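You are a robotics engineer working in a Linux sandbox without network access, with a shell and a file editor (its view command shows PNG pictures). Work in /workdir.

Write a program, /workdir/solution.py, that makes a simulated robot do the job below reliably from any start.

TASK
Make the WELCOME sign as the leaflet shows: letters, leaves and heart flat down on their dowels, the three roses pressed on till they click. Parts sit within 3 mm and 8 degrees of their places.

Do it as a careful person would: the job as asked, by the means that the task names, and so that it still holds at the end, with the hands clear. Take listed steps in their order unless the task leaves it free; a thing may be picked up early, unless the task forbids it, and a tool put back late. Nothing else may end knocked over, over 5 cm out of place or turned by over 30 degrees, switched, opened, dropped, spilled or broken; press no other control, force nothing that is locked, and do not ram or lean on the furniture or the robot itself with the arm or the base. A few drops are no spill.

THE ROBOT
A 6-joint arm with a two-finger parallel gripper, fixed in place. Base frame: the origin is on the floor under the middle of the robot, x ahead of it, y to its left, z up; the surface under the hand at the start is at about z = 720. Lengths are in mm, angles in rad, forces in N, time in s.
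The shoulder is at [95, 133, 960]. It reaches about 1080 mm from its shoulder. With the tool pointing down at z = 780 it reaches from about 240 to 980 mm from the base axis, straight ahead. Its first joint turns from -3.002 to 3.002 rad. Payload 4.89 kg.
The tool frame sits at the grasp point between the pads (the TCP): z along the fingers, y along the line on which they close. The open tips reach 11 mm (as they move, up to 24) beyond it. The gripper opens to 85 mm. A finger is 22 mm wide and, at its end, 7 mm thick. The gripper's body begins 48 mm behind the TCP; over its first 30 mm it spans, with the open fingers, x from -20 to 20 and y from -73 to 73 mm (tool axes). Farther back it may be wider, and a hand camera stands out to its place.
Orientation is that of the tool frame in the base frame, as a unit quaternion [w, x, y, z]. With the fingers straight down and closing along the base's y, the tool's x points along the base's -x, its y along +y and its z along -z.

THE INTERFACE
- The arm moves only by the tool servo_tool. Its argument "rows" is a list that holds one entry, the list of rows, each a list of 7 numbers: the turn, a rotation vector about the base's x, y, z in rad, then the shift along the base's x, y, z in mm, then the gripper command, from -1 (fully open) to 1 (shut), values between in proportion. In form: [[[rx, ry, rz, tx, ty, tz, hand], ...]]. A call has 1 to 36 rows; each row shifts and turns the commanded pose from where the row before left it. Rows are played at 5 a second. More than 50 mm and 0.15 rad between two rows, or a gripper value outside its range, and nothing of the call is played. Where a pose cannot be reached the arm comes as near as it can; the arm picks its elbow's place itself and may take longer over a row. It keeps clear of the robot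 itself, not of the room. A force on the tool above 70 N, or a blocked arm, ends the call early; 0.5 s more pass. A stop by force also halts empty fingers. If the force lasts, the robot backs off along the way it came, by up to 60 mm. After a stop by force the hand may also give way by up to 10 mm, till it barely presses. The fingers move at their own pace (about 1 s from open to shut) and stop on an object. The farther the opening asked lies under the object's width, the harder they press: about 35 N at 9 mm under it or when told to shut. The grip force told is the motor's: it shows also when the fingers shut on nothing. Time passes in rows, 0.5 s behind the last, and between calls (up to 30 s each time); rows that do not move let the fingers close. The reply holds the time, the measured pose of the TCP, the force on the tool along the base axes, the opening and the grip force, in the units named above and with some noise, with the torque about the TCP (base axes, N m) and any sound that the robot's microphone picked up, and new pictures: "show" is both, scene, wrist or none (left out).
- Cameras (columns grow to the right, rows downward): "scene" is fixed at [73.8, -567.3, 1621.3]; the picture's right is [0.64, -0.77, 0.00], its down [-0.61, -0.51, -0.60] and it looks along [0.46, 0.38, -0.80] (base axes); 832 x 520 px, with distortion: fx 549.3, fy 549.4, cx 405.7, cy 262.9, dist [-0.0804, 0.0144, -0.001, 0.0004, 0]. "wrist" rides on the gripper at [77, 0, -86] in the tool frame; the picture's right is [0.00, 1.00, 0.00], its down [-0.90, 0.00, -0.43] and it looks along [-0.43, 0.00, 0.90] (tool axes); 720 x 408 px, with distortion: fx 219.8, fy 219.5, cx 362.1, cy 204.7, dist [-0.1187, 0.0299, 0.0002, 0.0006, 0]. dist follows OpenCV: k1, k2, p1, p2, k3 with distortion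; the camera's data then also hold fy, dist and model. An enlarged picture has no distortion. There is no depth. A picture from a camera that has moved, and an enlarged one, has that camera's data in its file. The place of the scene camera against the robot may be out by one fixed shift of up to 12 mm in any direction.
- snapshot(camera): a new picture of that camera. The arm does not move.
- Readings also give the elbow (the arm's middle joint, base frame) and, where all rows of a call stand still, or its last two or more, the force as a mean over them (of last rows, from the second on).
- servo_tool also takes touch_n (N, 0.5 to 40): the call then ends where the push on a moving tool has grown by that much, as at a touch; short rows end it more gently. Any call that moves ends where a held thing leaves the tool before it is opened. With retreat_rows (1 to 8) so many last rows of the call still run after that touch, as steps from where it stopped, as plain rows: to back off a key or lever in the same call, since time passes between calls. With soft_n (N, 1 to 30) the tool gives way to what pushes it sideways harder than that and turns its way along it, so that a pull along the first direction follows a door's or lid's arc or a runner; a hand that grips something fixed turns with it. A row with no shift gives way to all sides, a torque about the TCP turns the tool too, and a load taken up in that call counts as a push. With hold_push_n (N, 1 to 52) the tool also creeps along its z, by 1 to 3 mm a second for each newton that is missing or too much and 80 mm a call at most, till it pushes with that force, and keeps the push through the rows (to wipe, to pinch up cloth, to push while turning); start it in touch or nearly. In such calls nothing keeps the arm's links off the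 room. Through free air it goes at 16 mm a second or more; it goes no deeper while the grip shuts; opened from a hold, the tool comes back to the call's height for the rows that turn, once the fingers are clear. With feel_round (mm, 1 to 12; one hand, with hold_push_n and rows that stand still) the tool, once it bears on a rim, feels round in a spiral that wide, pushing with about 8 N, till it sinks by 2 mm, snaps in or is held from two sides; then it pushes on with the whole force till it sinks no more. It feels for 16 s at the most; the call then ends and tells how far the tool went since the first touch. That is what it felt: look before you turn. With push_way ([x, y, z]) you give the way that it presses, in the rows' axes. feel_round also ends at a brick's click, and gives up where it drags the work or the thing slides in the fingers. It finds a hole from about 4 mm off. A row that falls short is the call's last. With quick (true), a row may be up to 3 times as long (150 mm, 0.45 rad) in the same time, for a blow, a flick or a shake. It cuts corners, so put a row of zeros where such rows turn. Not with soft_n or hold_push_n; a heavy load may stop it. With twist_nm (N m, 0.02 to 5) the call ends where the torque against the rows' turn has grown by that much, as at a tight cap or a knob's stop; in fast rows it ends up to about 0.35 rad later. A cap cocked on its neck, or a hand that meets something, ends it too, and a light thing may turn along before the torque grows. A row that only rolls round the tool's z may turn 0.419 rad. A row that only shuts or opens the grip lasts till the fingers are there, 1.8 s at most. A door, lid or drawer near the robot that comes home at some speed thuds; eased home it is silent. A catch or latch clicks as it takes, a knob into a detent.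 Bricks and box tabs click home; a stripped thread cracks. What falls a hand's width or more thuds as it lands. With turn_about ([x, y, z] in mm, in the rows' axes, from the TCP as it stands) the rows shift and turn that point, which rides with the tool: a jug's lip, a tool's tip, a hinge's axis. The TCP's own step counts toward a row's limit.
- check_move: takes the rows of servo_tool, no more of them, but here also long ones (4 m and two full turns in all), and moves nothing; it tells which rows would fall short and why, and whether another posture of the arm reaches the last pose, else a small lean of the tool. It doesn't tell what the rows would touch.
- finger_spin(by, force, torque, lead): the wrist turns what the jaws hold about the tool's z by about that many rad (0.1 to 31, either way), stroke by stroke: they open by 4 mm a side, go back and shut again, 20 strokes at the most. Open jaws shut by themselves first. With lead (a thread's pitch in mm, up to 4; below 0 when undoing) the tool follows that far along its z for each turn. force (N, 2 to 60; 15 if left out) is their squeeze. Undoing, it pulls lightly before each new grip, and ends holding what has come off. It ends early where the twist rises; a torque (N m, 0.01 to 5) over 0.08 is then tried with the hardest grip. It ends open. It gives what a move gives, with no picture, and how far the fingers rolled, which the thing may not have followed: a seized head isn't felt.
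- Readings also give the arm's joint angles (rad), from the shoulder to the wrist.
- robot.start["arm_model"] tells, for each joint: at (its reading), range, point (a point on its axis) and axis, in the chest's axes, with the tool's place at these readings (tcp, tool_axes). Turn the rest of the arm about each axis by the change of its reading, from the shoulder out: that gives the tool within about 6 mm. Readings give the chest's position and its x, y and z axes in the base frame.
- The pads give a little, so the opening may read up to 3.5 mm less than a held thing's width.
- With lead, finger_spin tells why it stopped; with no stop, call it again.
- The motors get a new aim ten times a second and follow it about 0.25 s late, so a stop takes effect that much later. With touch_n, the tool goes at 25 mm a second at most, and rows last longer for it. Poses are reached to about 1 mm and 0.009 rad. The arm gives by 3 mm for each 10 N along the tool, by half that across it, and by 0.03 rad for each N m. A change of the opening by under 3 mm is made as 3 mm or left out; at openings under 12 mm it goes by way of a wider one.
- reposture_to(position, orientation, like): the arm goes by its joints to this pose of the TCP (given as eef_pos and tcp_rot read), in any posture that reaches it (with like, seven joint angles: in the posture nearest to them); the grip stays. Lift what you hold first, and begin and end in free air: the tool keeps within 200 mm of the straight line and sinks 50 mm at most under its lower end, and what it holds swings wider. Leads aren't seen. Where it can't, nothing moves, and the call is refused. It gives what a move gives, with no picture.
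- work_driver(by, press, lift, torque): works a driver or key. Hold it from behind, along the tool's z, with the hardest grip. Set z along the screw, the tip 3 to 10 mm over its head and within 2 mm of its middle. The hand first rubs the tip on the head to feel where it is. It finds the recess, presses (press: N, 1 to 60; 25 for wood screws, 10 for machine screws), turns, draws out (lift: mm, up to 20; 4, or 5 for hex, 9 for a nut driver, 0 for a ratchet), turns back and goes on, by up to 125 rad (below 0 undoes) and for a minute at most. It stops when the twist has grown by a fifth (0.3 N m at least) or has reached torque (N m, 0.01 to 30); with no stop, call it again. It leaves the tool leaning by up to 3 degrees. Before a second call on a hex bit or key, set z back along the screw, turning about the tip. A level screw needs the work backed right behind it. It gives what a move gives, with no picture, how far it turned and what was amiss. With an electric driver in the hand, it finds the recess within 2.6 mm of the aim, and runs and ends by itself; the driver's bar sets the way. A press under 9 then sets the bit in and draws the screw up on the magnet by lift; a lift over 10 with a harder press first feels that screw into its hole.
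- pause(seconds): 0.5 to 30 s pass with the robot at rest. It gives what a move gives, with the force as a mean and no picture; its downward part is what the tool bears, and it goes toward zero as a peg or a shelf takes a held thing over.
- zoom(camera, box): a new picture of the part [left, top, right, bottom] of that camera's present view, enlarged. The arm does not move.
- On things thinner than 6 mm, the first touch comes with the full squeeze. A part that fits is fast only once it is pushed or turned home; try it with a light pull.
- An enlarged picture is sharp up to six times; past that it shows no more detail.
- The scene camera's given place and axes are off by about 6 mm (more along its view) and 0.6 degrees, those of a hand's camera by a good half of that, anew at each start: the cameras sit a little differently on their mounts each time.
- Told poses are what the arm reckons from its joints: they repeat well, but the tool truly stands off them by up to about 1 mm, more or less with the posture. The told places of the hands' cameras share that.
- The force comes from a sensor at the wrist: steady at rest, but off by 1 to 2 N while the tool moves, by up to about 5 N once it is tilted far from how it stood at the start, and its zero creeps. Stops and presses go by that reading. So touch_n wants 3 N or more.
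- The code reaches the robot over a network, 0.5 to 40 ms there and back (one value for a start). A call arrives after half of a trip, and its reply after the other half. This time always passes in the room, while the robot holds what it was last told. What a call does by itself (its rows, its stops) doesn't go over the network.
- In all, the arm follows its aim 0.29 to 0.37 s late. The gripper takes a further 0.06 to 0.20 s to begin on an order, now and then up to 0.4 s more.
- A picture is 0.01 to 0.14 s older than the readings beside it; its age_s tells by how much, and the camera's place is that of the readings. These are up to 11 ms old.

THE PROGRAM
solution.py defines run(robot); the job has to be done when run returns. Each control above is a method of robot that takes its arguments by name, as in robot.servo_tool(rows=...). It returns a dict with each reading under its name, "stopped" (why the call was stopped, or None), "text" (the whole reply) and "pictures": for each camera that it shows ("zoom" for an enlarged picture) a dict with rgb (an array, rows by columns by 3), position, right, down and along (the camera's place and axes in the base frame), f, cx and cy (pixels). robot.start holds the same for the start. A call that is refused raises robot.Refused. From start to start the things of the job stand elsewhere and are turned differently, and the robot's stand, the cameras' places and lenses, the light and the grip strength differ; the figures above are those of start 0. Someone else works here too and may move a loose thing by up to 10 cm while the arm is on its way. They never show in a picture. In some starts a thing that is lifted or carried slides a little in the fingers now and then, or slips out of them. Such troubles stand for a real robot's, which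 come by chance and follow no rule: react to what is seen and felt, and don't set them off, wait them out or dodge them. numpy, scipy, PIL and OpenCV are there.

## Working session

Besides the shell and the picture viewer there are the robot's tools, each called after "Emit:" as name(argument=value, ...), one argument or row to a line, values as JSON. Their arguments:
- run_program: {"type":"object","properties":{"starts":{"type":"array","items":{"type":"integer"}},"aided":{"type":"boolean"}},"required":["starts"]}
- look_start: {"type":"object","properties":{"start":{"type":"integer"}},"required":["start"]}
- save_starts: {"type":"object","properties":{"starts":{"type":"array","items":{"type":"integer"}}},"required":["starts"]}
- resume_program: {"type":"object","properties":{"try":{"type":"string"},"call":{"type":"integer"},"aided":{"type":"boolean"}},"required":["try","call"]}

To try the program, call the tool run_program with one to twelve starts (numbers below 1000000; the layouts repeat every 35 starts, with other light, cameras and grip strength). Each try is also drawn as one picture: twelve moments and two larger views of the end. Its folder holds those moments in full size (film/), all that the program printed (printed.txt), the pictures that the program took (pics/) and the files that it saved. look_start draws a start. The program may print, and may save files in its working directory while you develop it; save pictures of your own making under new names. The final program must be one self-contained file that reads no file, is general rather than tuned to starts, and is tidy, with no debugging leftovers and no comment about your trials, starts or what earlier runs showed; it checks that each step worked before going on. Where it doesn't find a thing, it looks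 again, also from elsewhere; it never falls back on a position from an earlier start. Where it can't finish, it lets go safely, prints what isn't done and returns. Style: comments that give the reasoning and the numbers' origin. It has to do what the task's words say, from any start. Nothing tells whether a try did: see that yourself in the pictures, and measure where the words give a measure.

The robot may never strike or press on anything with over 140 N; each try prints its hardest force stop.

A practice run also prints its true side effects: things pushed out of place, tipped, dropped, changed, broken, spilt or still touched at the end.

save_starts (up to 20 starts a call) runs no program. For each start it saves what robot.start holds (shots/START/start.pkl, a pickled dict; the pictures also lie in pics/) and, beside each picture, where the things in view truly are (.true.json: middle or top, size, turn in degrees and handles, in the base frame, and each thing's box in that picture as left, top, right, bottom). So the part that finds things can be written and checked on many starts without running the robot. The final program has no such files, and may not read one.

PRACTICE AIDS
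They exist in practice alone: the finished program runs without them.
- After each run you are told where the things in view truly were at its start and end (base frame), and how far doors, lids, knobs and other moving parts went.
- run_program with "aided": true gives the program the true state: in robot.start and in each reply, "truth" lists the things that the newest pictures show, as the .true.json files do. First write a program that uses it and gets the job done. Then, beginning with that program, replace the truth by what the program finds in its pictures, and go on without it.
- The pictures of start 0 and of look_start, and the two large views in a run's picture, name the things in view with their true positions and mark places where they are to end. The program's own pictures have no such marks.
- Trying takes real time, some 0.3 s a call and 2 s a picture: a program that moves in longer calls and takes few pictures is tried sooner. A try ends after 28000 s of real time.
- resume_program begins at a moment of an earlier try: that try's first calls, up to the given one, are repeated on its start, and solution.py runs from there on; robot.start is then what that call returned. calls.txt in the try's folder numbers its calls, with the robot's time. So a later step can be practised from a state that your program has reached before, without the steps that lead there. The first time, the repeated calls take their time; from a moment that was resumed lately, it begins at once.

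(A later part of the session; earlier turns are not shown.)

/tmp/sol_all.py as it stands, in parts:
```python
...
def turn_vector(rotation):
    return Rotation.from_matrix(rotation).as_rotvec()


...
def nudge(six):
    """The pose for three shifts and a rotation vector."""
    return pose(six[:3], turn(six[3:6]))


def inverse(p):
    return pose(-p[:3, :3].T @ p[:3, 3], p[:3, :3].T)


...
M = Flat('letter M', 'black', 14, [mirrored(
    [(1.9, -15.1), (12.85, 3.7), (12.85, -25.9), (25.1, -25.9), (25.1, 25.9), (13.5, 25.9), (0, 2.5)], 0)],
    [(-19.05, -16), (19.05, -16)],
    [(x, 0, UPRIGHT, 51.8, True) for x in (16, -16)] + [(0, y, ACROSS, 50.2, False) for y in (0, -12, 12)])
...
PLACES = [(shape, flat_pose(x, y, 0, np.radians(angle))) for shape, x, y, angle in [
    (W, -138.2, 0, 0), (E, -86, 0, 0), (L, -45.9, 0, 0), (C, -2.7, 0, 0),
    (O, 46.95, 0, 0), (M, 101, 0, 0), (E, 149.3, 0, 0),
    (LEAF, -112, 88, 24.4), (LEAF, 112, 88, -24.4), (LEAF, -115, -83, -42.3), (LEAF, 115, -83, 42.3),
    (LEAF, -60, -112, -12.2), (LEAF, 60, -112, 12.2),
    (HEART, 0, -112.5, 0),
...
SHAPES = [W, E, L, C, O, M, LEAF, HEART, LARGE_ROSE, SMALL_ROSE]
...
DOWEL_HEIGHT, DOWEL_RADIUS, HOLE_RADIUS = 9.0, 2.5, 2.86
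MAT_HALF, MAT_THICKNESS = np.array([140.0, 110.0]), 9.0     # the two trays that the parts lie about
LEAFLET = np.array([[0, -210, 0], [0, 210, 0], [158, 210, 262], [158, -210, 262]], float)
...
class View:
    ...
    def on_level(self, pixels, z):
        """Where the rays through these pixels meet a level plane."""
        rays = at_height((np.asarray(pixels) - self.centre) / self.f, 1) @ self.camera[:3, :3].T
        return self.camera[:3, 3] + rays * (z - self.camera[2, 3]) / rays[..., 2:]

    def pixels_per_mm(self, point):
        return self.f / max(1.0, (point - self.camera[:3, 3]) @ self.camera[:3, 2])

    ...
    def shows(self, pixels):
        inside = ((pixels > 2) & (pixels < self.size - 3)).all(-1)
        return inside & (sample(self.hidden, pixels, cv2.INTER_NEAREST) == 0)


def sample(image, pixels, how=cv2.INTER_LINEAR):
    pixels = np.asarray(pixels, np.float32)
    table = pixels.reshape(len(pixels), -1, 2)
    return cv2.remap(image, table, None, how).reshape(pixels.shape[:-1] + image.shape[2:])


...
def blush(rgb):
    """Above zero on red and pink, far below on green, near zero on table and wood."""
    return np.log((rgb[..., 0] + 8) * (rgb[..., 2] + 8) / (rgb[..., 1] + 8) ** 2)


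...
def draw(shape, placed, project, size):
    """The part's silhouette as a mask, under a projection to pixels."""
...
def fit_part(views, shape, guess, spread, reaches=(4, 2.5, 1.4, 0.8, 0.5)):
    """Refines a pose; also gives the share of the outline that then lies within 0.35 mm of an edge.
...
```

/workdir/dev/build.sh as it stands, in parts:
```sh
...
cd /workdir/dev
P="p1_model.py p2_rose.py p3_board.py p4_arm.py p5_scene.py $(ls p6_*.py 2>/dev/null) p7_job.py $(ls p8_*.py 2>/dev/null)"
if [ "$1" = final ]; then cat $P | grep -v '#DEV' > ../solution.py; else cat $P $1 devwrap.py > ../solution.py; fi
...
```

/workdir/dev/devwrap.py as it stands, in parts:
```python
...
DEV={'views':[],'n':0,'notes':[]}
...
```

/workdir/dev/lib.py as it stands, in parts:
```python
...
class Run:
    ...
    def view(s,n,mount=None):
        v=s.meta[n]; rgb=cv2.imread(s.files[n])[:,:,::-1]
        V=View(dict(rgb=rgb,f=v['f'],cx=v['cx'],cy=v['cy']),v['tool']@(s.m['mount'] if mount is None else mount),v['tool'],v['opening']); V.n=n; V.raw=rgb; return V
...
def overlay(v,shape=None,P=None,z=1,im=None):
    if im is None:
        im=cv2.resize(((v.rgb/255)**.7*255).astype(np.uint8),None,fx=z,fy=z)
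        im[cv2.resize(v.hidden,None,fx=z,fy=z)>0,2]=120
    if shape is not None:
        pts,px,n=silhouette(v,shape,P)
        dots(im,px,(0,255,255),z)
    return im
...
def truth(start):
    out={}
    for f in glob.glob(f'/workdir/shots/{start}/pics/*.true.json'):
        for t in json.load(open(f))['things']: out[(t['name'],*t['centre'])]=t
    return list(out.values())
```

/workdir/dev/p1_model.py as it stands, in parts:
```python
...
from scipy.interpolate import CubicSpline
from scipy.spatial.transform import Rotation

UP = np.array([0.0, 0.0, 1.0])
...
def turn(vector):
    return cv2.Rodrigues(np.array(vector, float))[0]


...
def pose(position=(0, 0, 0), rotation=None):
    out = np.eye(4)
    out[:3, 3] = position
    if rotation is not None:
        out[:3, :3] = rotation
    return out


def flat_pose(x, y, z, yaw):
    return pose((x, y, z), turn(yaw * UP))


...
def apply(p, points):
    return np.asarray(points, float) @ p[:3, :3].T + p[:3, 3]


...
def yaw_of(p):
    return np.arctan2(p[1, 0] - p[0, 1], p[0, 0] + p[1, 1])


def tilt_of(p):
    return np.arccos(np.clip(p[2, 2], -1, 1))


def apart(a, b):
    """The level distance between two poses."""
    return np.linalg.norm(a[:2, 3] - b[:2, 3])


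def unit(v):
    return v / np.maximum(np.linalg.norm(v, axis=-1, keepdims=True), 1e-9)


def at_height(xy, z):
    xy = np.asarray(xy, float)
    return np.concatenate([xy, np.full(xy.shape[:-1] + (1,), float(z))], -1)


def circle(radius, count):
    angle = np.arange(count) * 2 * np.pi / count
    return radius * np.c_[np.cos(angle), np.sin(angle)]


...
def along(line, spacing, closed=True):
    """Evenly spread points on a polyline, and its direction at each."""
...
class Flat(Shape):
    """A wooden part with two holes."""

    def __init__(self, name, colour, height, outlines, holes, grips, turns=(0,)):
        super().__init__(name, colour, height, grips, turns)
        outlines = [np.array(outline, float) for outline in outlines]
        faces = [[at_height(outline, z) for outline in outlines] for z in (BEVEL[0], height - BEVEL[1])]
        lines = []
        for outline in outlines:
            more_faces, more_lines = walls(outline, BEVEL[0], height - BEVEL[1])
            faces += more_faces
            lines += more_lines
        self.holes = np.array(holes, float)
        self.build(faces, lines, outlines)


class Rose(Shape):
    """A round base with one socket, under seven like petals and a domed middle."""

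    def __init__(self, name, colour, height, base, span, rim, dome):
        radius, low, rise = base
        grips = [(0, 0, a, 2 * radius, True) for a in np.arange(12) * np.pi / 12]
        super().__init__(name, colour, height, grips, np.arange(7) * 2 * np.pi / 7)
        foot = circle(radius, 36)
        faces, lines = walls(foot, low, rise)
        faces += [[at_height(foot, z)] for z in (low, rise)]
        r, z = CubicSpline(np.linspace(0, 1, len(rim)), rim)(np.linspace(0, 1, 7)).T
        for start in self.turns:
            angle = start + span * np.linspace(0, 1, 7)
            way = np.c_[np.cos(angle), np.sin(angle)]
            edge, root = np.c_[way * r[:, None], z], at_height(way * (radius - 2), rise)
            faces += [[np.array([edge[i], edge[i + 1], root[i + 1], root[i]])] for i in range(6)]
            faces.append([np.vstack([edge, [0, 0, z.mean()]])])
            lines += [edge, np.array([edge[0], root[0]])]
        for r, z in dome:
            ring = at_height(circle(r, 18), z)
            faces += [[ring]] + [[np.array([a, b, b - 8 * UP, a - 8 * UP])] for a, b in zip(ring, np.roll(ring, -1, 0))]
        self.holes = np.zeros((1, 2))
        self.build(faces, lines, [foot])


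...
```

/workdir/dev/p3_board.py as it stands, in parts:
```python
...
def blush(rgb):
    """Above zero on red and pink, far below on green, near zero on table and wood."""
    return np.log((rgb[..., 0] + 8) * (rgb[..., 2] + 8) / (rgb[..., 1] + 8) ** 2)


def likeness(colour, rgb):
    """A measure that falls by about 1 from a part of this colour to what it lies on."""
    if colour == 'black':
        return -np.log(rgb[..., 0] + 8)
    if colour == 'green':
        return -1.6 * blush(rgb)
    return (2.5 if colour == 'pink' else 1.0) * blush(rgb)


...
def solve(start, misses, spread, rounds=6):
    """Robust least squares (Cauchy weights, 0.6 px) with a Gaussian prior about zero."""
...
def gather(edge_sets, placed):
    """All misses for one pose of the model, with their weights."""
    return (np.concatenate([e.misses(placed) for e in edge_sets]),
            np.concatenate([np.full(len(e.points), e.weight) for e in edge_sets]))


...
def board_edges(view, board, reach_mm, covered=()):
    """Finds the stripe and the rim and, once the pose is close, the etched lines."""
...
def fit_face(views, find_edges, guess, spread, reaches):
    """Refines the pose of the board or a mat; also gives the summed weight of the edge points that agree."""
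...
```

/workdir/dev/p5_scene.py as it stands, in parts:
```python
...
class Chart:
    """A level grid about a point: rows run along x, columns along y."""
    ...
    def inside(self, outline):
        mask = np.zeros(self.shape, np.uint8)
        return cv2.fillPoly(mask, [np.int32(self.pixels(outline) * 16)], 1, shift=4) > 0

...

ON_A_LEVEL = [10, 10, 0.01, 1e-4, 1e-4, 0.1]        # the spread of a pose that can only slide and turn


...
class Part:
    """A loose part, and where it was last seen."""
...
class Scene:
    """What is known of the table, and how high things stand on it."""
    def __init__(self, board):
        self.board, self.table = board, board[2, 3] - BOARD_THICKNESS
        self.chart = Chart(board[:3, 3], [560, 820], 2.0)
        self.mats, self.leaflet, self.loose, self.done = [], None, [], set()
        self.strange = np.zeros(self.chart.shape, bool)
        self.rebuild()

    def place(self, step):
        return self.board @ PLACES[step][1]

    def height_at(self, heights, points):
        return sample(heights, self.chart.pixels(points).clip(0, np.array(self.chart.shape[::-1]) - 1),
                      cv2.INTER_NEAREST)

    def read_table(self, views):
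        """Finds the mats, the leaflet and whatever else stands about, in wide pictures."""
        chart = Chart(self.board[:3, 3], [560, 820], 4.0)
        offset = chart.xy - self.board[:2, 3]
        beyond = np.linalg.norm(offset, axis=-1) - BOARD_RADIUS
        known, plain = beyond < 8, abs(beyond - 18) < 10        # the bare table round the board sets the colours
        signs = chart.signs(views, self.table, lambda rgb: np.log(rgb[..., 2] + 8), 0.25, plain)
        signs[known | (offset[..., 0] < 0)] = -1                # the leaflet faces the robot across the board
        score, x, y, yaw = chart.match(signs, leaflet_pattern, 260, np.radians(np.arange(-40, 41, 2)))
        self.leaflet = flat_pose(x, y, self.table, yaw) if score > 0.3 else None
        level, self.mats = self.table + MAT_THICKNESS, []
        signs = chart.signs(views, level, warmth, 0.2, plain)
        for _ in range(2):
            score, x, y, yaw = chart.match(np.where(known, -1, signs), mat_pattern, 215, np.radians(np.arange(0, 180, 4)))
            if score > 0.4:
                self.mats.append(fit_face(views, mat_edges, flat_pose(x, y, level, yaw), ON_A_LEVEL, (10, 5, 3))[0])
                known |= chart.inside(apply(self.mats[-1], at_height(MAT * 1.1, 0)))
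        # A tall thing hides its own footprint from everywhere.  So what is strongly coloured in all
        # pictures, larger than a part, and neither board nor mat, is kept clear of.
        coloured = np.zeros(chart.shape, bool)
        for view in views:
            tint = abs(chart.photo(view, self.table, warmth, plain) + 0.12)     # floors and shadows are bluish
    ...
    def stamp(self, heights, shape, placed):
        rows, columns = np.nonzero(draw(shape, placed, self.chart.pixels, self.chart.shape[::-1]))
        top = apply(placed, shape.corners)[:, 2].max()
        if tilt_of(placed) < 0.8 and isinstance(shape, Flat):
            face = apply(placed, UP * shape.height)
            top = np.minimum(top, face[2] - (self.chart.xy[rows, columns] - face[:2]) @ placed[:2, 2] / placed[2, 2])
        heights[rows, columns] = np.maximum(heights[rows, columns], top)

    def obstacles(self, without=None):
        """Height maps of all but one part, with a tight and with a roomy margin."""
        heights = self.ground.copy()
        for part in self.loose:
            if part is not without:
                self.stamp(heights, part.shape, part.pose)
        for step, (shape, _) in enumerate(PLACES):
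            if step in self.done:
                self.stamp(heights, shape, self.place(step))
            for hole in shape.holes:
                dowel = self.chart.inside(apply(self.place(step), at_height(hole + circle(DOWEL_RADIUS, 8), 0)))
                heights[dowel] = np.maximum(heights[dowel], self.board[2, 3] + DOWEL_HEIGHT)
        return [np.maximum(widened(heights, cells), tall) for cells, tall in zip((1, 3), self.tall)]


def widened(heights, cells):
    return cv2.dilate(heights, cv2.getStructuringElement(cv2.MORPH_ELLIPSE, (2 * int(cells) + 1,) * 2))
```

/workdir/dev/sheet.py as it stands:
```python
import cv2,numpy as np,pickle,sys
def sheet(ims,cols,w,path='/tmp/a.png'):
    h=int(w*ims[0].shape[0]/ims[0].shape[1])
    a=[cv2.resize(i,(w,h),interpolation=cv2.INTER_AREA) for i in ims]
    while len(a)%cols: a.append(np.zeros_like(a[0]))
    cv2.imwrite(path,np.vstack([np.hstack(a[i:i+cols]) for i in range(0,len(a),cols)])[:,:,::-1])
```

View /tmp/a.png

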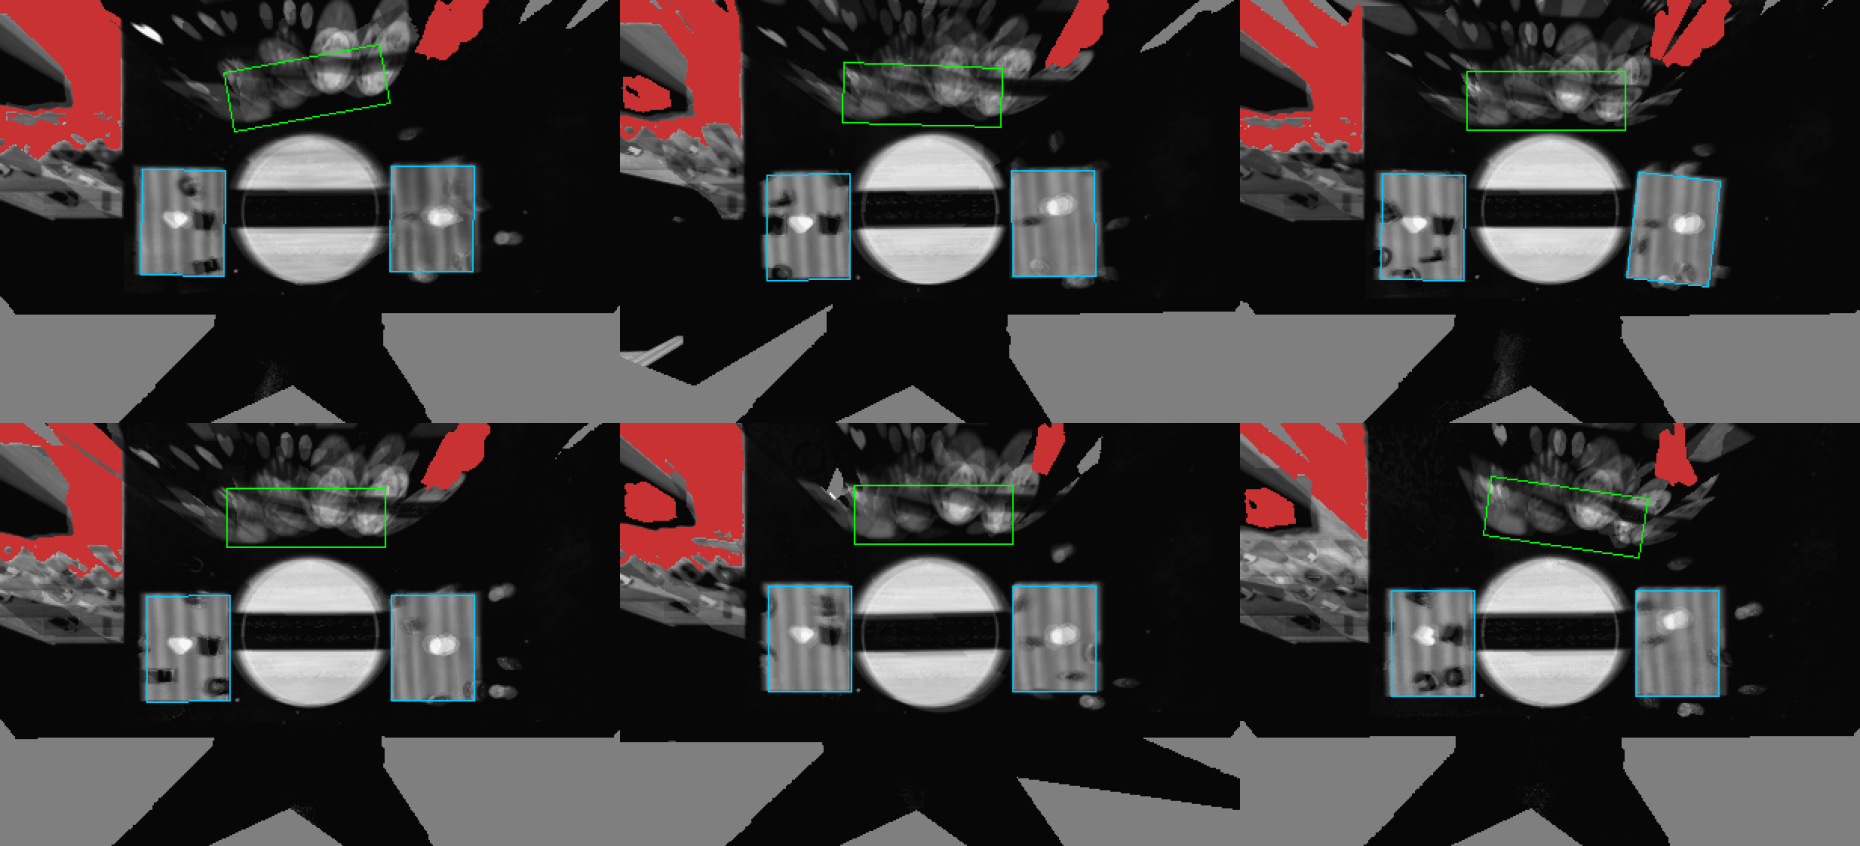

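View /tmp/b.png

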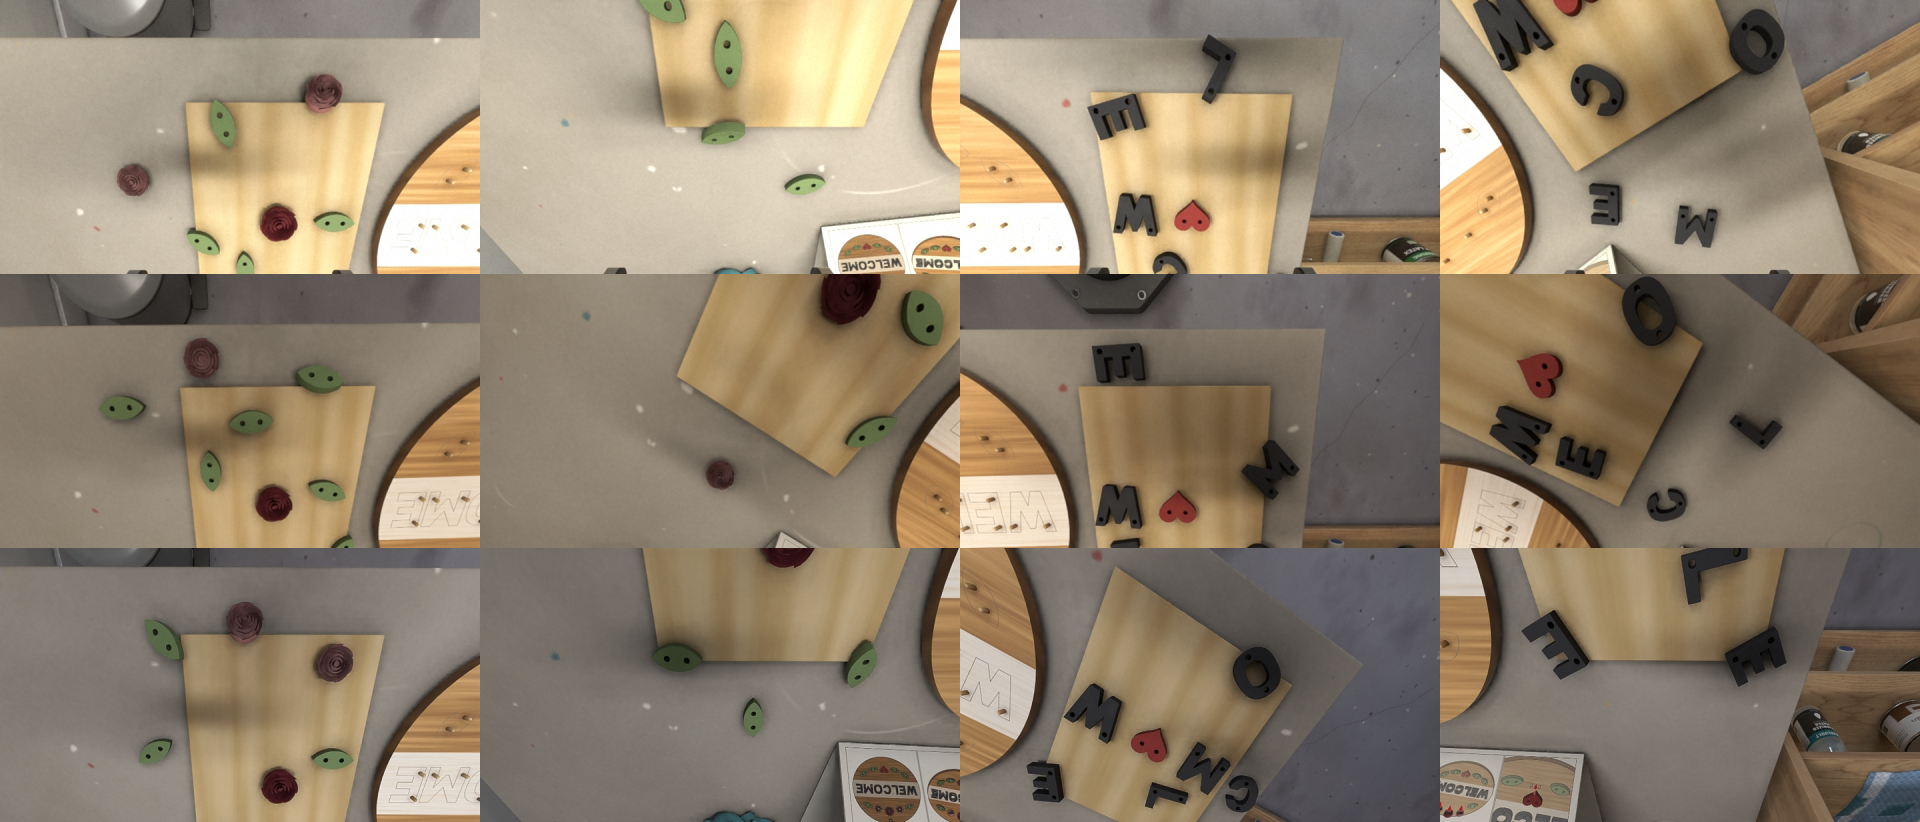

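```bash
cd /workdir/dev; python3 - <<'E'
s=open('p5_scene.py').read()
a=s.index("    def obstacles(self"); b=s.index("def widened(")
s=s[:a]+'''    def support(self):
        """The ground with the dowels and the finished parts on it."""
        heights = self.ground.copy()
        for step, (shape, _) in enumerate(PLACES):
            if step in self.done:
                self.stamp(heights, shape, self.place(step))
            for hole in shape.holes:
                dowel = self.chart.inside(apply(self.place(step), at_height(hole + circle(DOWEL_RADIUS, 8), 0)))
                heights[dowel] = np.maximum(heights[dowel], self.board[2, 3] + DOWEL_HEIGHT)
        return heights

    def obstacles(self, without=None):
        """Height maps of all but one part, with a tight and with a roomy margin."""
        heights = self.support()
        for part in self.loose:
            if part is not without:
                self.stamp(heights, part.shape, part.pose)
        return [np.maximum(widened(heights, cells), tall) for cells, tall in zip((1, 3), self.tall)]

    def resting_poses(self, view, shape, guess):
        """The ways that a part seen there can lie: flat, or tipped over an edge of what is under it."""
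        rim = apply(guess, at_height(np.vstack([along(outline, 3)[0] for outline in shape.outlines]), 0))
        rim[:, 2] = self.height_at(self.support(), rim)
        middle = apply(guess, UP * shape.height / 2)
        hull = ConvexHull(np.vstack([rim, rim - 5 * UP])).equations
        hull = hull[hull[:, 2] > 0.7]
        # The part rests on the facet under its middle; 7 mm allow for the error in where that is.
        spots = middle[:2] + np.vstack([[0, 0], circle(7, 6)])
        planes = [hull[(-(hull[:, :2] @ spot + hull[:, 3]) / hull[:, 2]).argmin()] for spot in spots]
        planes.append(np.array([0, 0, 1, -np.median(rim[:, 2])]))
        poses = []
        for plane in planes:
            normal, ray = plane[:3], middle - view.camera[:3, 3]
            centre = middle + ray * (shape.height / 2 - plane[3] - normal @ middle) / (normal @ ray)
            axis = np.cross(guess[:3, 2], normal)
            placed = pose(centre - normal * shape.height / 2,
                          turn(unit(axis) * np.arcsin(np.linalg.norm(axis))) @ guess[:3, :3])
            if all(normal @ other[:3, 2] < 0.99 or abs(placed[2, 3] - other[2, 3]) > 3 for other in poses):
                poses.append(placed)
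        return poses

    def identify(self, view, present, point, shapes):
        """The part that best explains a patch of colour, or None."""
        guesses = sorted((guess for shape in shapes for guess in outline_matches(view, present, point, shape)),
                         key=lambda guess: -guess[0])
        best, part = 0.0, None
        for score, shape, guess in guesses[:4]:
            if score < max(0.35, guesses[0][0] - 0.2):
                break
            for start in self.resting_poses(view, shape, guess):
                tipped = tilt_of(start) > 0.03
                placed, share = fit_part([view], shape, start, TIPPED if tipped else LYING)
                merit = share + outline_score(view, present, shape, placed) - 0.03 * tipped
                if merit > best and share > shape.least_share and in_full_view(view, shape, placed):
                    best, part = merit, Part(shape, placed)
                    part.share, part.merit = share, merit #DEV
        return part if best > 1.05 else None

    def notice(self, view):
        """Brings the list of loose parts up to date with all that this picture shows."""
        for part in list(self.loose):
            if in_full_view(view, part.shape, part.pose):
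                placed, share = fit_part([view], part.shape, part.pose, TIPPED if tilt_of(part.pose) > 0.05 else LYING)
                if share < part.shape.least_share + 0.2:
                    self.loose.remove(part)
        level = self.table + 15
        middle = view.on_level(view.size / 2, level)
        chart = Chart(middle, [1.1 * np.linalg.norm(middle - view.camera[:3, 3])] * 2, 3.0)
        pixels = view.project(at_height(chart.xy, level))
        free = view.shows(pixels) & (self.height_at(self.tall[0], chart.xy) < level + 20)
        if self.leaflet is not None:        # its drawings show the same parts
            free &= ~chart.inside(view.on_level(view.project(apply(self.leaflet, LEAFLET)), level))
        for colours in (('black',), ('green',), ('red', 'pink')):
            present = presence(colours[0], view, self.table_blush)
            above = sample(present, pixels) * free
            blobs = ndimage.gaussian_filter(above, 3) - ndimage.gaussian_filter(above, 8)
            peaks = np.argwhere((blobs == ndimage.maximum_filter(blobs, 7)) & (blobs > 0.13))
            for peak in sorted(map(tuple, peaks), key=lambda peak: -blobs[peak]):
                point = at_height(chart.xy[peak], level)
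                known = [Part(PLACES[step][0], self.place(step)) for step in self.done] + self.loose
                if any(covers(view, part, point) for part in known if part.shape.colour in colours):
                    continue
                level_there = self.height_at(self.ground, point[None])[0]
                point = view.on_level(pixels[peak], level_there + 8) - 8 * UP
                part = self.identify(view, present, point, [shape for shape in SHAPES if shape.colour in colours])
                if part and not any(apart(part.pose, other.pose) < 12 for other in known):
                    self.loose.append(part)


def presence(colour, view, table_blush):
    """Per pixel, from 0 on table, wood and floor to 1 on a part of this colour; pink counts as red."""
    tint = blush(view.rgb) - table_blush
    if colour == 'black':
        light = np.log(view.rgb.max(-1) + 8)
        present = ((np.median(light[view.hidden == 0]) - light - 0.45) / 0.3).clip(0, 1) * (2 - abs(tint) / 0.15)
    elif colour == 'green':
        present = (np.log((view.rgb[..., 1] + 8) / (view.rgb[..., 0] + 8)) / 0.12).clip(0, 1) * (-tint - 0.15) / 0.15
    else:
        present = (tint - 0.16) / 0.14
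    return np.float32(present.clip(0, 1) * (view.hidden == 0))


def in_full_view(view, shape, placed):
    return view.shows(view.project(apply(placed, shape.points))).mean() > 0.97


def covers(view, part, point):
    """Whether the part hides this point in the picture, or all but does."""
    hull = cv2.convexHull(np.float32(view.project(apply(part.pose, part.shape.corners))))
    return cv2.pointPolygonTest(hull, tuple(map(float, view.project(point))), True) > -3 * view.pixels_per_mm(point)


def outline_window(view, present, point):
    """A square of 140 mm about a point at one pixel a millimetre, and the projection into it."""
    centre, scale = view.project(point), view.pixels_per_mm(point)
    window = sample(present, centre + scale * (np.stack(np.indices((141, 141))[::-1], -1) - 70))
    return window, lambda points: (view.project(points) - centre) / scale + 70


def inside_against_outside(mask):
    ring = cv2.dilate(mask, np.ones((9, 9), np.uint8)) - mask
    return np.float32(mask / max(1, mask.sum()) - ring / max(1, ring.sum()))


def outline_score(view, present, shape, placed):
    window, project = outline_window(view, present, placed[:3, 3])
    return (window * inside_against_outside(draw(shape, placed, project, (141, 141)))).sum()


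def outline_matches(view, present, point, shape):
    """The two best places and turns of a shape's silhouette within 22 mm of a point, with their scores."""
    window, project = outline_window(view, present, point)
    found = []
    for yaw in np.arange(0, 2 * np.pi / len(shape.turns) - 0.01, np.pi / 12):
        kernel = inside_against_outside(draw(shape, flat_pose(*point, yaw), project, (141, 141)))
        _, score, _, where = cv2.minMaxLoc(cv2.matchTemplate(window, kernel[22:-22, 22:-22], cv2.TM_CCORR))
        shift = (np.array(where) - 22) * view.pixels_per_mm(point)
        found.append((score, shape, flat_pose(*view.on_level(view.project(point) + shift, point[2]), yaw)))
    peaks = [guess for k, guess in enumerate(found) if guess[0] >= max(found[k - 1][0], found[(k + 1) % len(found)][0])]
    return sorted(peaks, key=lambda guess: -guess[0])[:2]


'''+s[b:]
s=s.replace("ON_A_LEVEL = [10, 10, 0.01, 1e-4, 1e-4, 0.1]        # the spread of a pose that can only slide and turn\n",
"""# How far a guessed pose may be out, in its own axes: three shifts and three turns.
ON_A_LEVEL = [10, 10, 0.01, 1e-4, 1e-4, 0.1]
LYING = [5, 5, 0.1, 0.003, 0.003, 0.2]
TIPPED = [5, 5, 0.4, 0.03, 0.03, 0.2]
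""")
s=s.replace("""        level, self.mats = self.table + MAT_THICKNESS, []
""","""        level, self.mats = self.table + MAT_THICKNESS, []
        ring = views[0].project(at_height(chart.xy[plain], self.table))
        self.table_blush = np.median(blush(views[0].colours(ring[views[0].shows(ring)])))
""")
s=s.replace("self.mats, self.leaflet, self.loose, self.done = [], None, [], set()","self.mats, self.leaflet, self.table_blush, self.loose, self.done = [], None, 0.0, [], set()")
open('p5_scene.py','w').write(s)
s=open('p1_model.py').read()
s=s.replace("from scipy.spatial.transform","from scipy.spatial import ConvexHull\nfrom scipy.spatial.transform")
s=s.replace('''    """A wooden part with two holes."""
''','''    """A wooden part with two holes."""
    least_share = 0.55          # of its outline that a fit must find; a rose's model is rougher
''').replace('''under seven like petals and a domed middle."""
''','''under seven like petals and a domed middle."""
    least_share = 0.35
''')
open('p1_model.py','w').write(s)
E
cat > t7.py <<'E'
from lib import *
import time
ims=[]
for d in sorted(glob.glob('/workdir/runs/'+sys.argv[1]+'_*')):
    r=Run(os.path.basename(d)); t0=time.time()
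    wide=[r.view(n) for n,v in r.meta.items() if v['f']<260 and v['tag']!='spot_board'][:9]
    sc=Scene(r.m['board']); sc.read_table(wide)
    vs=[r.view(n) for n,v in r.meta.items() if v['f']>260 and v['tag'] in('run','survey')][:4]
    for v in vs: sc.notice(v)
    T=truth(r.start); out=[]
    for p in sc.loose:
        t=min(T,key=lambda t:np.hypot(*(np.array(t['centre'][:2])-p.middle[:2])))
        d=p.middle-t['centre']; ok=t['name'].lower().endswith(p.shape.name.lower())
        dy=(np.degrees(yaw_of(p.pose))-t['yaw']+180/len(p.shape.turns))%(360/len(p.shape.turns))-180/len(p.shape.turns)
        if p.shape.name=='small rose' and not ok and np.hypot(*d[:2])>20: out.append(f"sr({p.share:.2f},{p.merit:.2f},tilt {np.degrees(tilt_of(p.pose)):.0f})"); continue
        bad=not ok or abs(d).max()>2.2 or (abs(dy)>4 and isinstance(p.shape,Flat)) or abs(np.degrees(tilt_of(p.pose))-t['tilt'])>4
        if bad or p.share<.8: out.append(f"{'BAD ' if bad else ''}{p.shape.name}{'' if ok else '!='+t['name']} {p.share:.2f} {p.merit:.2f}"+(f" d{d.round(1)} yaw{dy:.0f} tilt {np.degrees(tilt_of(p.pose)):.0f}/{t['tilt']}" if bad else ''))
    print(r.start,len(sc.loose),'%.0fs'%(time.time()-t0),'missing',[(t['name'],t['centre'],t['tilt']) for t in T if 'board' not in t['name'] and 'leaflet' not in t['name'] and all(np.hypot(*(np.array(t['centre'][:2])-p.middle[:2]))>10 for p in sc.loose)],'; '.join(out))
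E
python3 t7.py 006
```

```text
1 16 9s missing [('wooden leaf', [587.0, -558.0, 735.0], 0)] sr(0.77,1.60,tilt 27); sr(0.70,1.56,tilt 0)
11 17 8s missing [] BAD leaf 0.98 1.80 d[-2.5  1.9  0.4] yaw2 tilt 0/0; leaf 0.72 1.60; sr(0.61,1.47,tilt 0); sr(0.84,1.69,tilt 21); leaf 0.68 1.55; BAD letter E 0.96 1.83 d[1.9 2.8 0.4] yaw1 tilt 0/0; BAD letter C 0.98 1.88 d[-2.4  1.3  0.4] yaw1 tilt 0/0; BAD letter E 0.82 1.44 d[-2.  -0.5  1.4] yaw1 tilt 10/0
2 16 9s missing [('wooden letter e', [764.0, 226.0, 732.0], 9)] leaf 0.67 1.44; sr(0.82,1.71,tilt 0); leaf 0.77 1.53; sr(0.65,1.51,tilt 27); letter M 0.73 1.33
3 17 10s missing [] sr(0.86,1.76,tilt 0); sr(0.69,1.58,tilt 0); letter L 0.79 1.31
5 17 7s missing [] BAD leaf 0.82 1.65 d[-0.1 -0.9  0.3] yaw-1 tilt 28/33; leaf 0.79 1.65; sr(0.94,1.84,tilt 0); sr(0.96,1.82,tilt 0); letter L 0.77 1.49
8 16 8s missing [] leaf 0.78 1.58; sr(0.91,1.82,tilt 0)
```

```bash
cd /workdir/dev; cat > t8.py <<'E'
from lib import *
ims=[]
for s,ks in ((1,(0,)),(2,(3,)),(8,(0,1)),(11,(3,1))):
    r=Run(f'006_start{s}')
    wide=[r.view(n) for n,v in r.meta.items() if v['f']<260 and v['tag']!='spot_board'][:9]
    sc=Scene(r.m['board']); sc.read_table(wide)
    vs=[r.view(n) for n,v in r.meta.items() if v['f']>260 and v['tag'] in('run','survey')][:4]
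    for v in vs: sc.notice(v)
    for k in ks:
        v=vs[k]; im=overlay(v)
        for p in sc.loose: overlay(v,p.shape,p.pose,im=im)
        pr=np.uint8(255*np.stack([presence(c,v,sc.table_blush) for c in('red','green','black')],-1))
        ims+=[im,pr]
sheet(ims,4,490)
E
python3 t8.py
```

```text
(no output)
```

View /tmp/a.png

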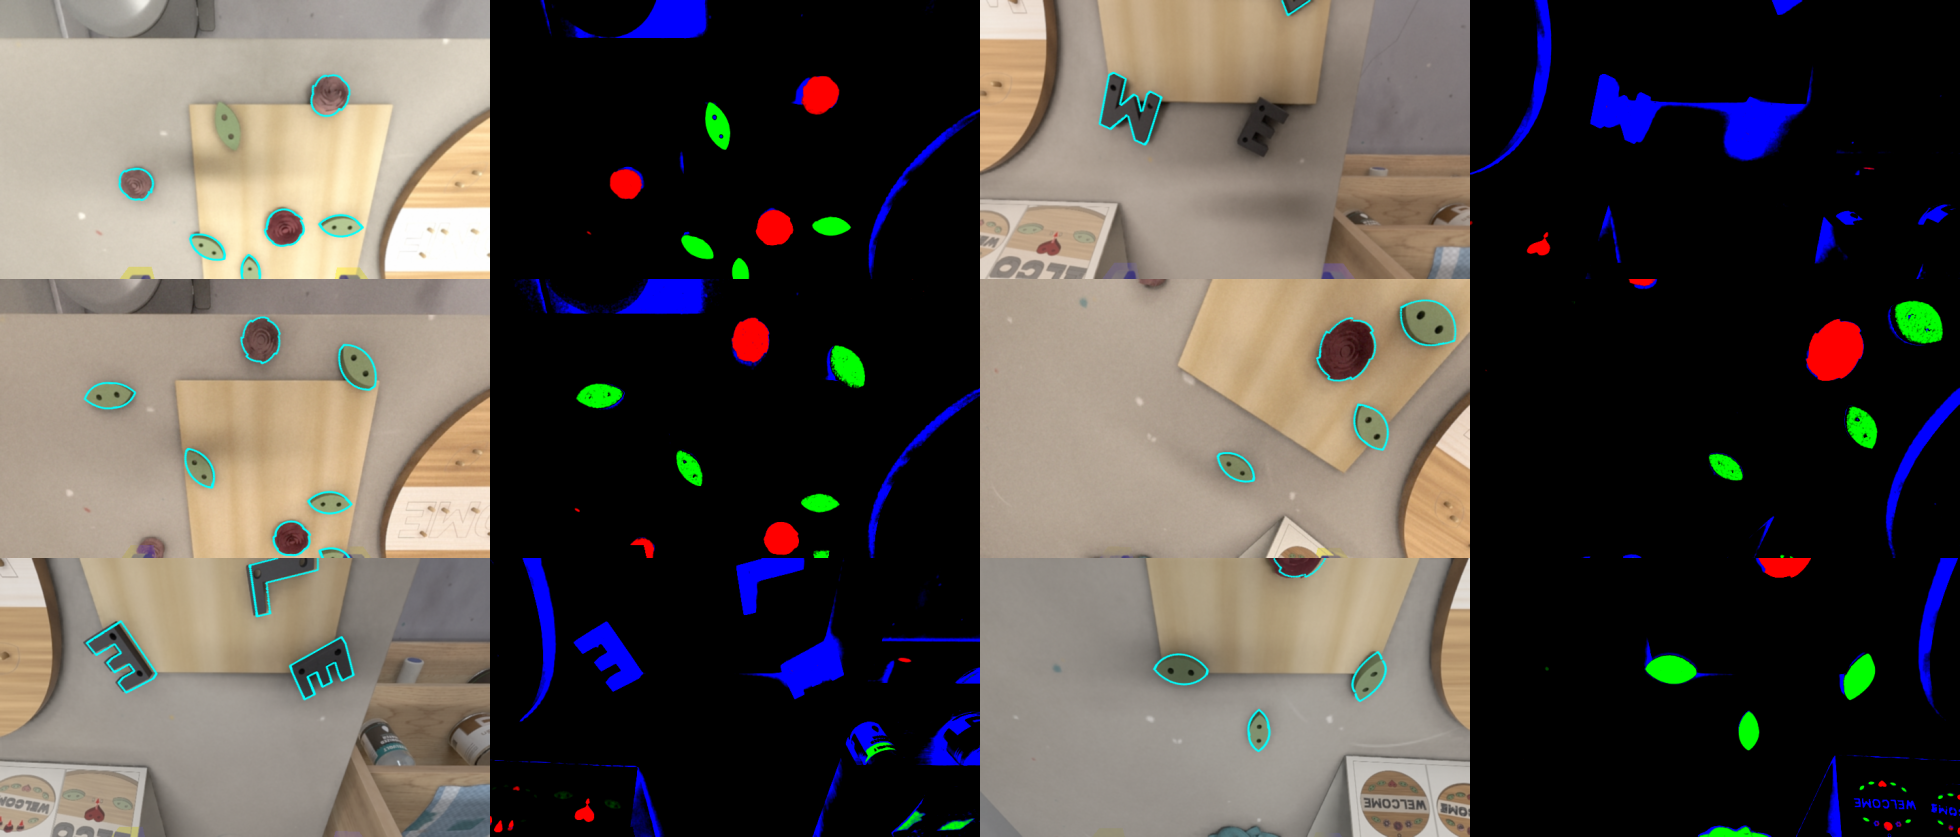

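```bash
cd /workdir/dev; python3 - <<'E'
s=open('p5_scene.py').read()
a=s.index("def presence("); b=s.index("def in_full_view(")
s=s[:a]+'''def presence(colour, view, table_colour):
    """Per pixel, from 0 on table, wood and floor to about 1 on a part of this colour; pink counts as red."""
    rgb = view.rgb * np.float32(table_colour.mean() / table_colour)
    value = likeness(colour, rgb)
    if colour == 'black':       # a long ramp, so that a letter still stands out of the arm's shadow
        present = (value - np.median(value[view.hidden == 0]) - 0.2) * (2 - abs(blush(rgb)) / 0.15).clip(0, 1)
    else:
        present = (value - 0.17) / (0.3 if colour == 'green' else 0.15)
    return np.float32(present.clip(0, 1.2) * (view.hidden == 0))


'''+s[b:]
a=s.index("def inside_against_outside("); b=s.index("def outline_matches(")
s=s[:a]+'''def fringe(mask):
    return cv2.dilate(mask, np.ones((9, 9), np.uint8)) - mask


def outline_score(view, present, shape, placed):
    """The correlation of the part's silhouette with the patch of its colour."""
    window, project = outline_window(view, present, placed[:3, 3])
    mask = draw(shape, placed, project, (141, 141))
    inside, outside = window[mask > 0], window[fringe(mask) > 0]
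    contrast = inside.mean() - outside.mean()
    return contrast / np.sqrt(contrast ** 2 + 2 * inside.var() + 2 * outside.var() + 0.01)


'''+s[b:]
s=s.replace("""        kernel = inside_against_outside(draw(shape, flat_pose(*point, yaw), project, (141, 141)))
""","""        mask = draw(shape, flat_pose(*point, yaw), project, (141, 141))
        kernel = np.float32(mask / mask.sum() - fringe(mask) / fringe(mask).sum())
""")
s=s.replace("if score < max(0.35, guesses[0][0] - 0.2):","if score < max(0.2, 0.7 * guesses[0][0]):")
s=s.replace("self.table_blush = np.median(blush(views[0].colours(ring[views[0].shows(ring)])))","self.table_colour = np.median(views[0].colours(ring[views[0].shows(ring)]), 0)")
s=s.replace("self.table_blush, self.loose, self.done = [], None, 0.0,","self.table_colour, self.loose, self.done = [], None, np.ones(3),").replace("self.table_blush","self.table_colour")
s=s.replace("blobs > 0.13","blobs > 0.1").replace("best > 1.05","best > 1.2")
open('p5_scene.py','w').write(s)
s=open('p3_board.py').read()
s=s.replace("return -np.log(rgb[..., 0] + 8)","return -np.log(rgb.max(-1) + 8)").replace("return -1.6 * blush(rgb)","return 2.5 * np.log((rgb[..., 1] + 8) / (rgb[..., 0] + 8))")
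s=s.replace('"""Above zero on red and pink, far below on green, near zero on table and wood."""','"""Above zero on red and pink, near zero on the table, below on wood and on green."""')
open('p3_board.py','w').write(s)
E
python3 t7.py 006
cat > t9.py <<'E'
from lib import *
for d in sorted(glob.glob('/workdir/runs/006_*')):
    r=Run(os.path.basename(d))
    vs=[r.view(n) for n,v in r.meta.items() if v['f']>260 and v['tag']=='calibrate']
    f0=[v.f for v in vs]; B=r.m['board']; M=r.m['mount']
    for tilt,fs in ((0.01,1e-7),(1e-5,1e-7),(0.01,.02)):
        def misses(x):
            for v,f in zip(vs,f0): v.camera=v.tool@M@nudge(x[6:12]); v.f=f*(1+x[12])
            return gather(es,B@nudge(x[:6]))
        x=np.zeros(13)
        for reach in (2,1.2,.8):
            es=[]; 
            for v,f in zip(vs,f0): v.camera=v.tool@M@nudge(x[6:12]); v.f=f*(1+x[12])
            es=[e for v in vs for e in board_edges(v,B@nudge(x[:6]),reach)]
            x=solve(x,misses,[20,20,20,tilt,tilt,.1,4,4,4,.01,.01,.01,fs],4)
        m,w=misses(x)
        print(r.start,'med %.3f'%np.median(abs(m[w==1])),'board',x[:3],np.degrees(x[3:6]),'mount',x[6:9],np.degrees(x[9:12]),'f %.2f%%'%(100*x[12]))
    # free per-view poses
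    for v,f in zip(vs,f0): v.camera=v.tool@M; v.f=f
    print('    per view:',[ (lambda P:np.r_[(inverse(B)@P)[:3,3],np.degrees(turn_vector((inverse(B)@P)[:3,:3]))].round(2).tolist())(fit_face([v],board_edges,B,[5,5,5,.02,.02,.02],(2,1,.8))[0]) for v in vs])
E
python3 t9.py
```

```text
1 16 9s missing [('wooden leaf', [587.0, -558.0, 735.0], 0)] sr(0.77,1.64,tilt 27); sr(0.70,1.60,tilt 0)
11 17 8s missing [] BAD leaf 0.98 1.86 d[-2.5  1.9  0.4] yaw2 tilt 0/0; leaf 0.73 1.68; sr(0.61,1.51,tilt 0); sr(0.84,1.73,tilt 21); leaf 0.70 1.61; BAD letter E 0.96 1.76 d[1.9 2.8 0.4] yaw1 tilt 0/0; BAD letter C 0.99 1.81 d[-2.4  1.3  0.4] yaw1 tilt 0/0; BAD letter E 0.82 1.55 d[-2.  -0.5  1.5] yaw1 tilt 10/0
2 15 9s missing [('wooden letter m', [747.0, 83.0, 734.0], 12), ('wooden letter e', [764.0, 226.0, 732.0], 9)] leaf 0.58 1.43; leaf 0.66 1.56; sr(0.82,1.72,tilt 0); leaf 0.75 1.63; sr(0.65,1.52,tilt 27)
3 17 9s missing [] leaf 0.79 1.66; sr(0.86,1.79,tilt 0); sr(0.69,1.61,tilt 0); letter L 0.79 1.47
5 17 8s missing [] leaf 0.80 1.71; BAD leaf 0.79 1.67 d[-0.1 -0.9  0.1] yaw-1 tilt 28/33; leaf 0.77 1.72; sr(0.94,1.86,tilt 0); sr(0.96,1.85,tilt 0); letter L 0.77 1.51
8 16 9s missing [] leaf 0.80 1.70; leaf 0.75 1.70; sr(0.91,1.85,tilt 0); leaf 0.76 1.66
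1 med 0.136 board [-0. -0.  0.] [-0.02 -0.13  0.  ] mount [0. 0. 0.] [ 0. -0. -0.] f 0.00%
1 med 0.141 board [ 0.12 -0.    0.01] [-0.   -0.   -0.13] mount [-0.4  -0.01 -0.01] [-0.    0.02  0.17] f 0.00%
1 med 0.131 board [ 0.01  0.   -0.07] [-0.03 -0.13 -0.02] mount [-0.01 -0.04 -0.83] [-0.   -0.    0.02] f 0.36%
    per view: [[-0.01, -0.01, 0.02, -0.1, -0.1, 0.02], [-0.03, 0.05, -0.15, 0.01, -0.15, 0.02], [0.01, -0.0, 0.05, 0.07, -0.12, -0.0], [-0.04, -0.09, 0.17, -0.04, -0.13, -0.01], [0.04, 0.04, -0.19, -0.03, -0.13, -0.02]]
11 med 0.197 board [-0.01 -0.    0.  ] [-0.02 -0.24  0.02] mount [-0.01 -0.   -0.  ] [-0.    0.01 -0.02] f 0.00%
11 med 0.206 board [ 0.18 -0.01  0.01] [-0.   -0.   -0.18] mount [-0.68  0.   -0.  ] [0.   0.05 0.27] f 0.00%
11 med 0.188 board [-0.    0.   -0.08] [-0.02 -0.24 -0.  ] mount [-0.   -0.12 -1.04] [-0.02 -0.    0.  ] f 0.43%
    per view: [[-0.11, -0.05, -0.12, -0.12, -0.36, -0.06], [-0.08, 0.02, -0.2, -0.02, -0.26, 0.05], [0.01, -0.23, 0.05, 0.22, -0.16, 0.02], [-0.03, 0.29, 0.37, -0.3, -0.22, -0.02], [0.04, 0.06, -0.11, -0.0, -0.17, 0.03]]
2 med 0.138 board [ 0.  0. -0.] [ 0.13 -0.1  -0.  ] mount [-0.  0.  0.] [0. 0. 0.] f 0.00%
2 med 0.144 board [ 0.07  0.03 -0.06] [ 0.   -0.   -0.08] mount [-0.34  0.15  0.09] [0.03 0.03 0.12] f 0.00%
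2 med 0.131 board [ 0.    0.01 -0.07] [ 0.12 -0.1  -0.01] mount [ 0.   -0.04 -0.85] [-0.   -0.    0.01] f 0.36%
    per view: [[0.11, -0.0, -0.01, 0.07, -0.08, -0.01], [0.02, 0.05, -0.08, 0.11, -0.09, 0.03], [-0.08, -0.02, -0.05, 0.17, -0.06, 0.02], [-0.11, -0.01, 0.14, 0.15, -0.11, 0.0], [0.04, -0.02, -0.03, 0.14, -0.09, -0.01]]
3 med 0.144 board [-0.01 -0.    0.  ] [-0.04 -0.06  0.01] mount [-0. -0. -0.] [-0.    0.   -0.01] f 0.00%
3 med 0.144 board [ 0.05 -0.01  0.01] [-0.   -0.   -0.06] mount [-0.17 -0.04 -0.03] [-0.01  0.01  0.08] f 0.00%
3 med 0.141 board [-0.01  0.01 -0.05] [-0.05 -0.06  0.01] mount [ 0.   -0.03 -0.7 ] [-0.    0.   -0.01] f 0.30%
    per view: [[-0.19, -0.11, 0.19, -0.12, -0.09, -0.02], [0.01, 0.02, -0.29, 0.03, -0.07, 0.03], [0.09, -0.02, 0.16, 0.05, -0.08, -0.02], [0.05, 0.05, -0.06, -0.07, -0.13, -0.01], [0.01, -0.01, -0.04, -0.1, -0.0, 0.0]]
5 med 0.143 board [ 0. -0. -0.] [-0.   -0.11 -0.  ] mount [-0. -0. -0.] [-0.  0.  0.] f 0.00%
5 med 0.142 board [0.08 0.01 0.01] [ 0.   -0.   -0.09] mount [-0.32  0.01  0.  ] [0.   0.02 0.13] f 0.00%
5 med 0.136 board [ 0.    0.01 -0.06] [-0.01 -0.11 -0.01] mount [-0.01 -0.04 -0.68] [-0.   -0.    0.01] f 0.29%
    per view: [[0.13, -0.05, 0.12, -0.09, -0.05, 0.02], [0.0, -0.06, -0.06, -0.01, -0.13, 0.03], [-0.07, 0.06, -0.19, 0.05, -0.07, -0.0], [-0.09, -0.0, 0.25, -0.0, -0.08, 0.02], [-0.02, -0.0, -0.16, 0.05, -0.11, -0.02]]
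8 med 0.159 board [-0.  0.  0.] [-0.03 -0.13  0.01] mount [-0.  0.  0.] [ 0.  0. -0.] f 0.00%
8 med 0.163 board [ 0.11 -0.01  0.01] [-0.   -0.   -0.12] mount [-0.39 -0.03 -0.02] [-0.    0.02  0.17] f 0.00%
8 med 0.154 board [-0.    0.01 -0.07] [-0.04 -0.14  0.  ] mount [-0.01 -0.02 -0.89] [ 0.  0. -0.] f 0.38%
    per view: [[-0.08, -0.19, 0.1, -0.15, -0.17, -0.02], [-0.09, 0.09, -0.14, -0.05, -0.19, 0.04], [-0.0, -0.05, 0.06, 0.06, -0.11, -0.0], [0.02, 0.05, 0.12, -0.16, -0.16, -0.01], [0.09, 0.09, -0.27, -0.02, -0.13, -0.0]]
```

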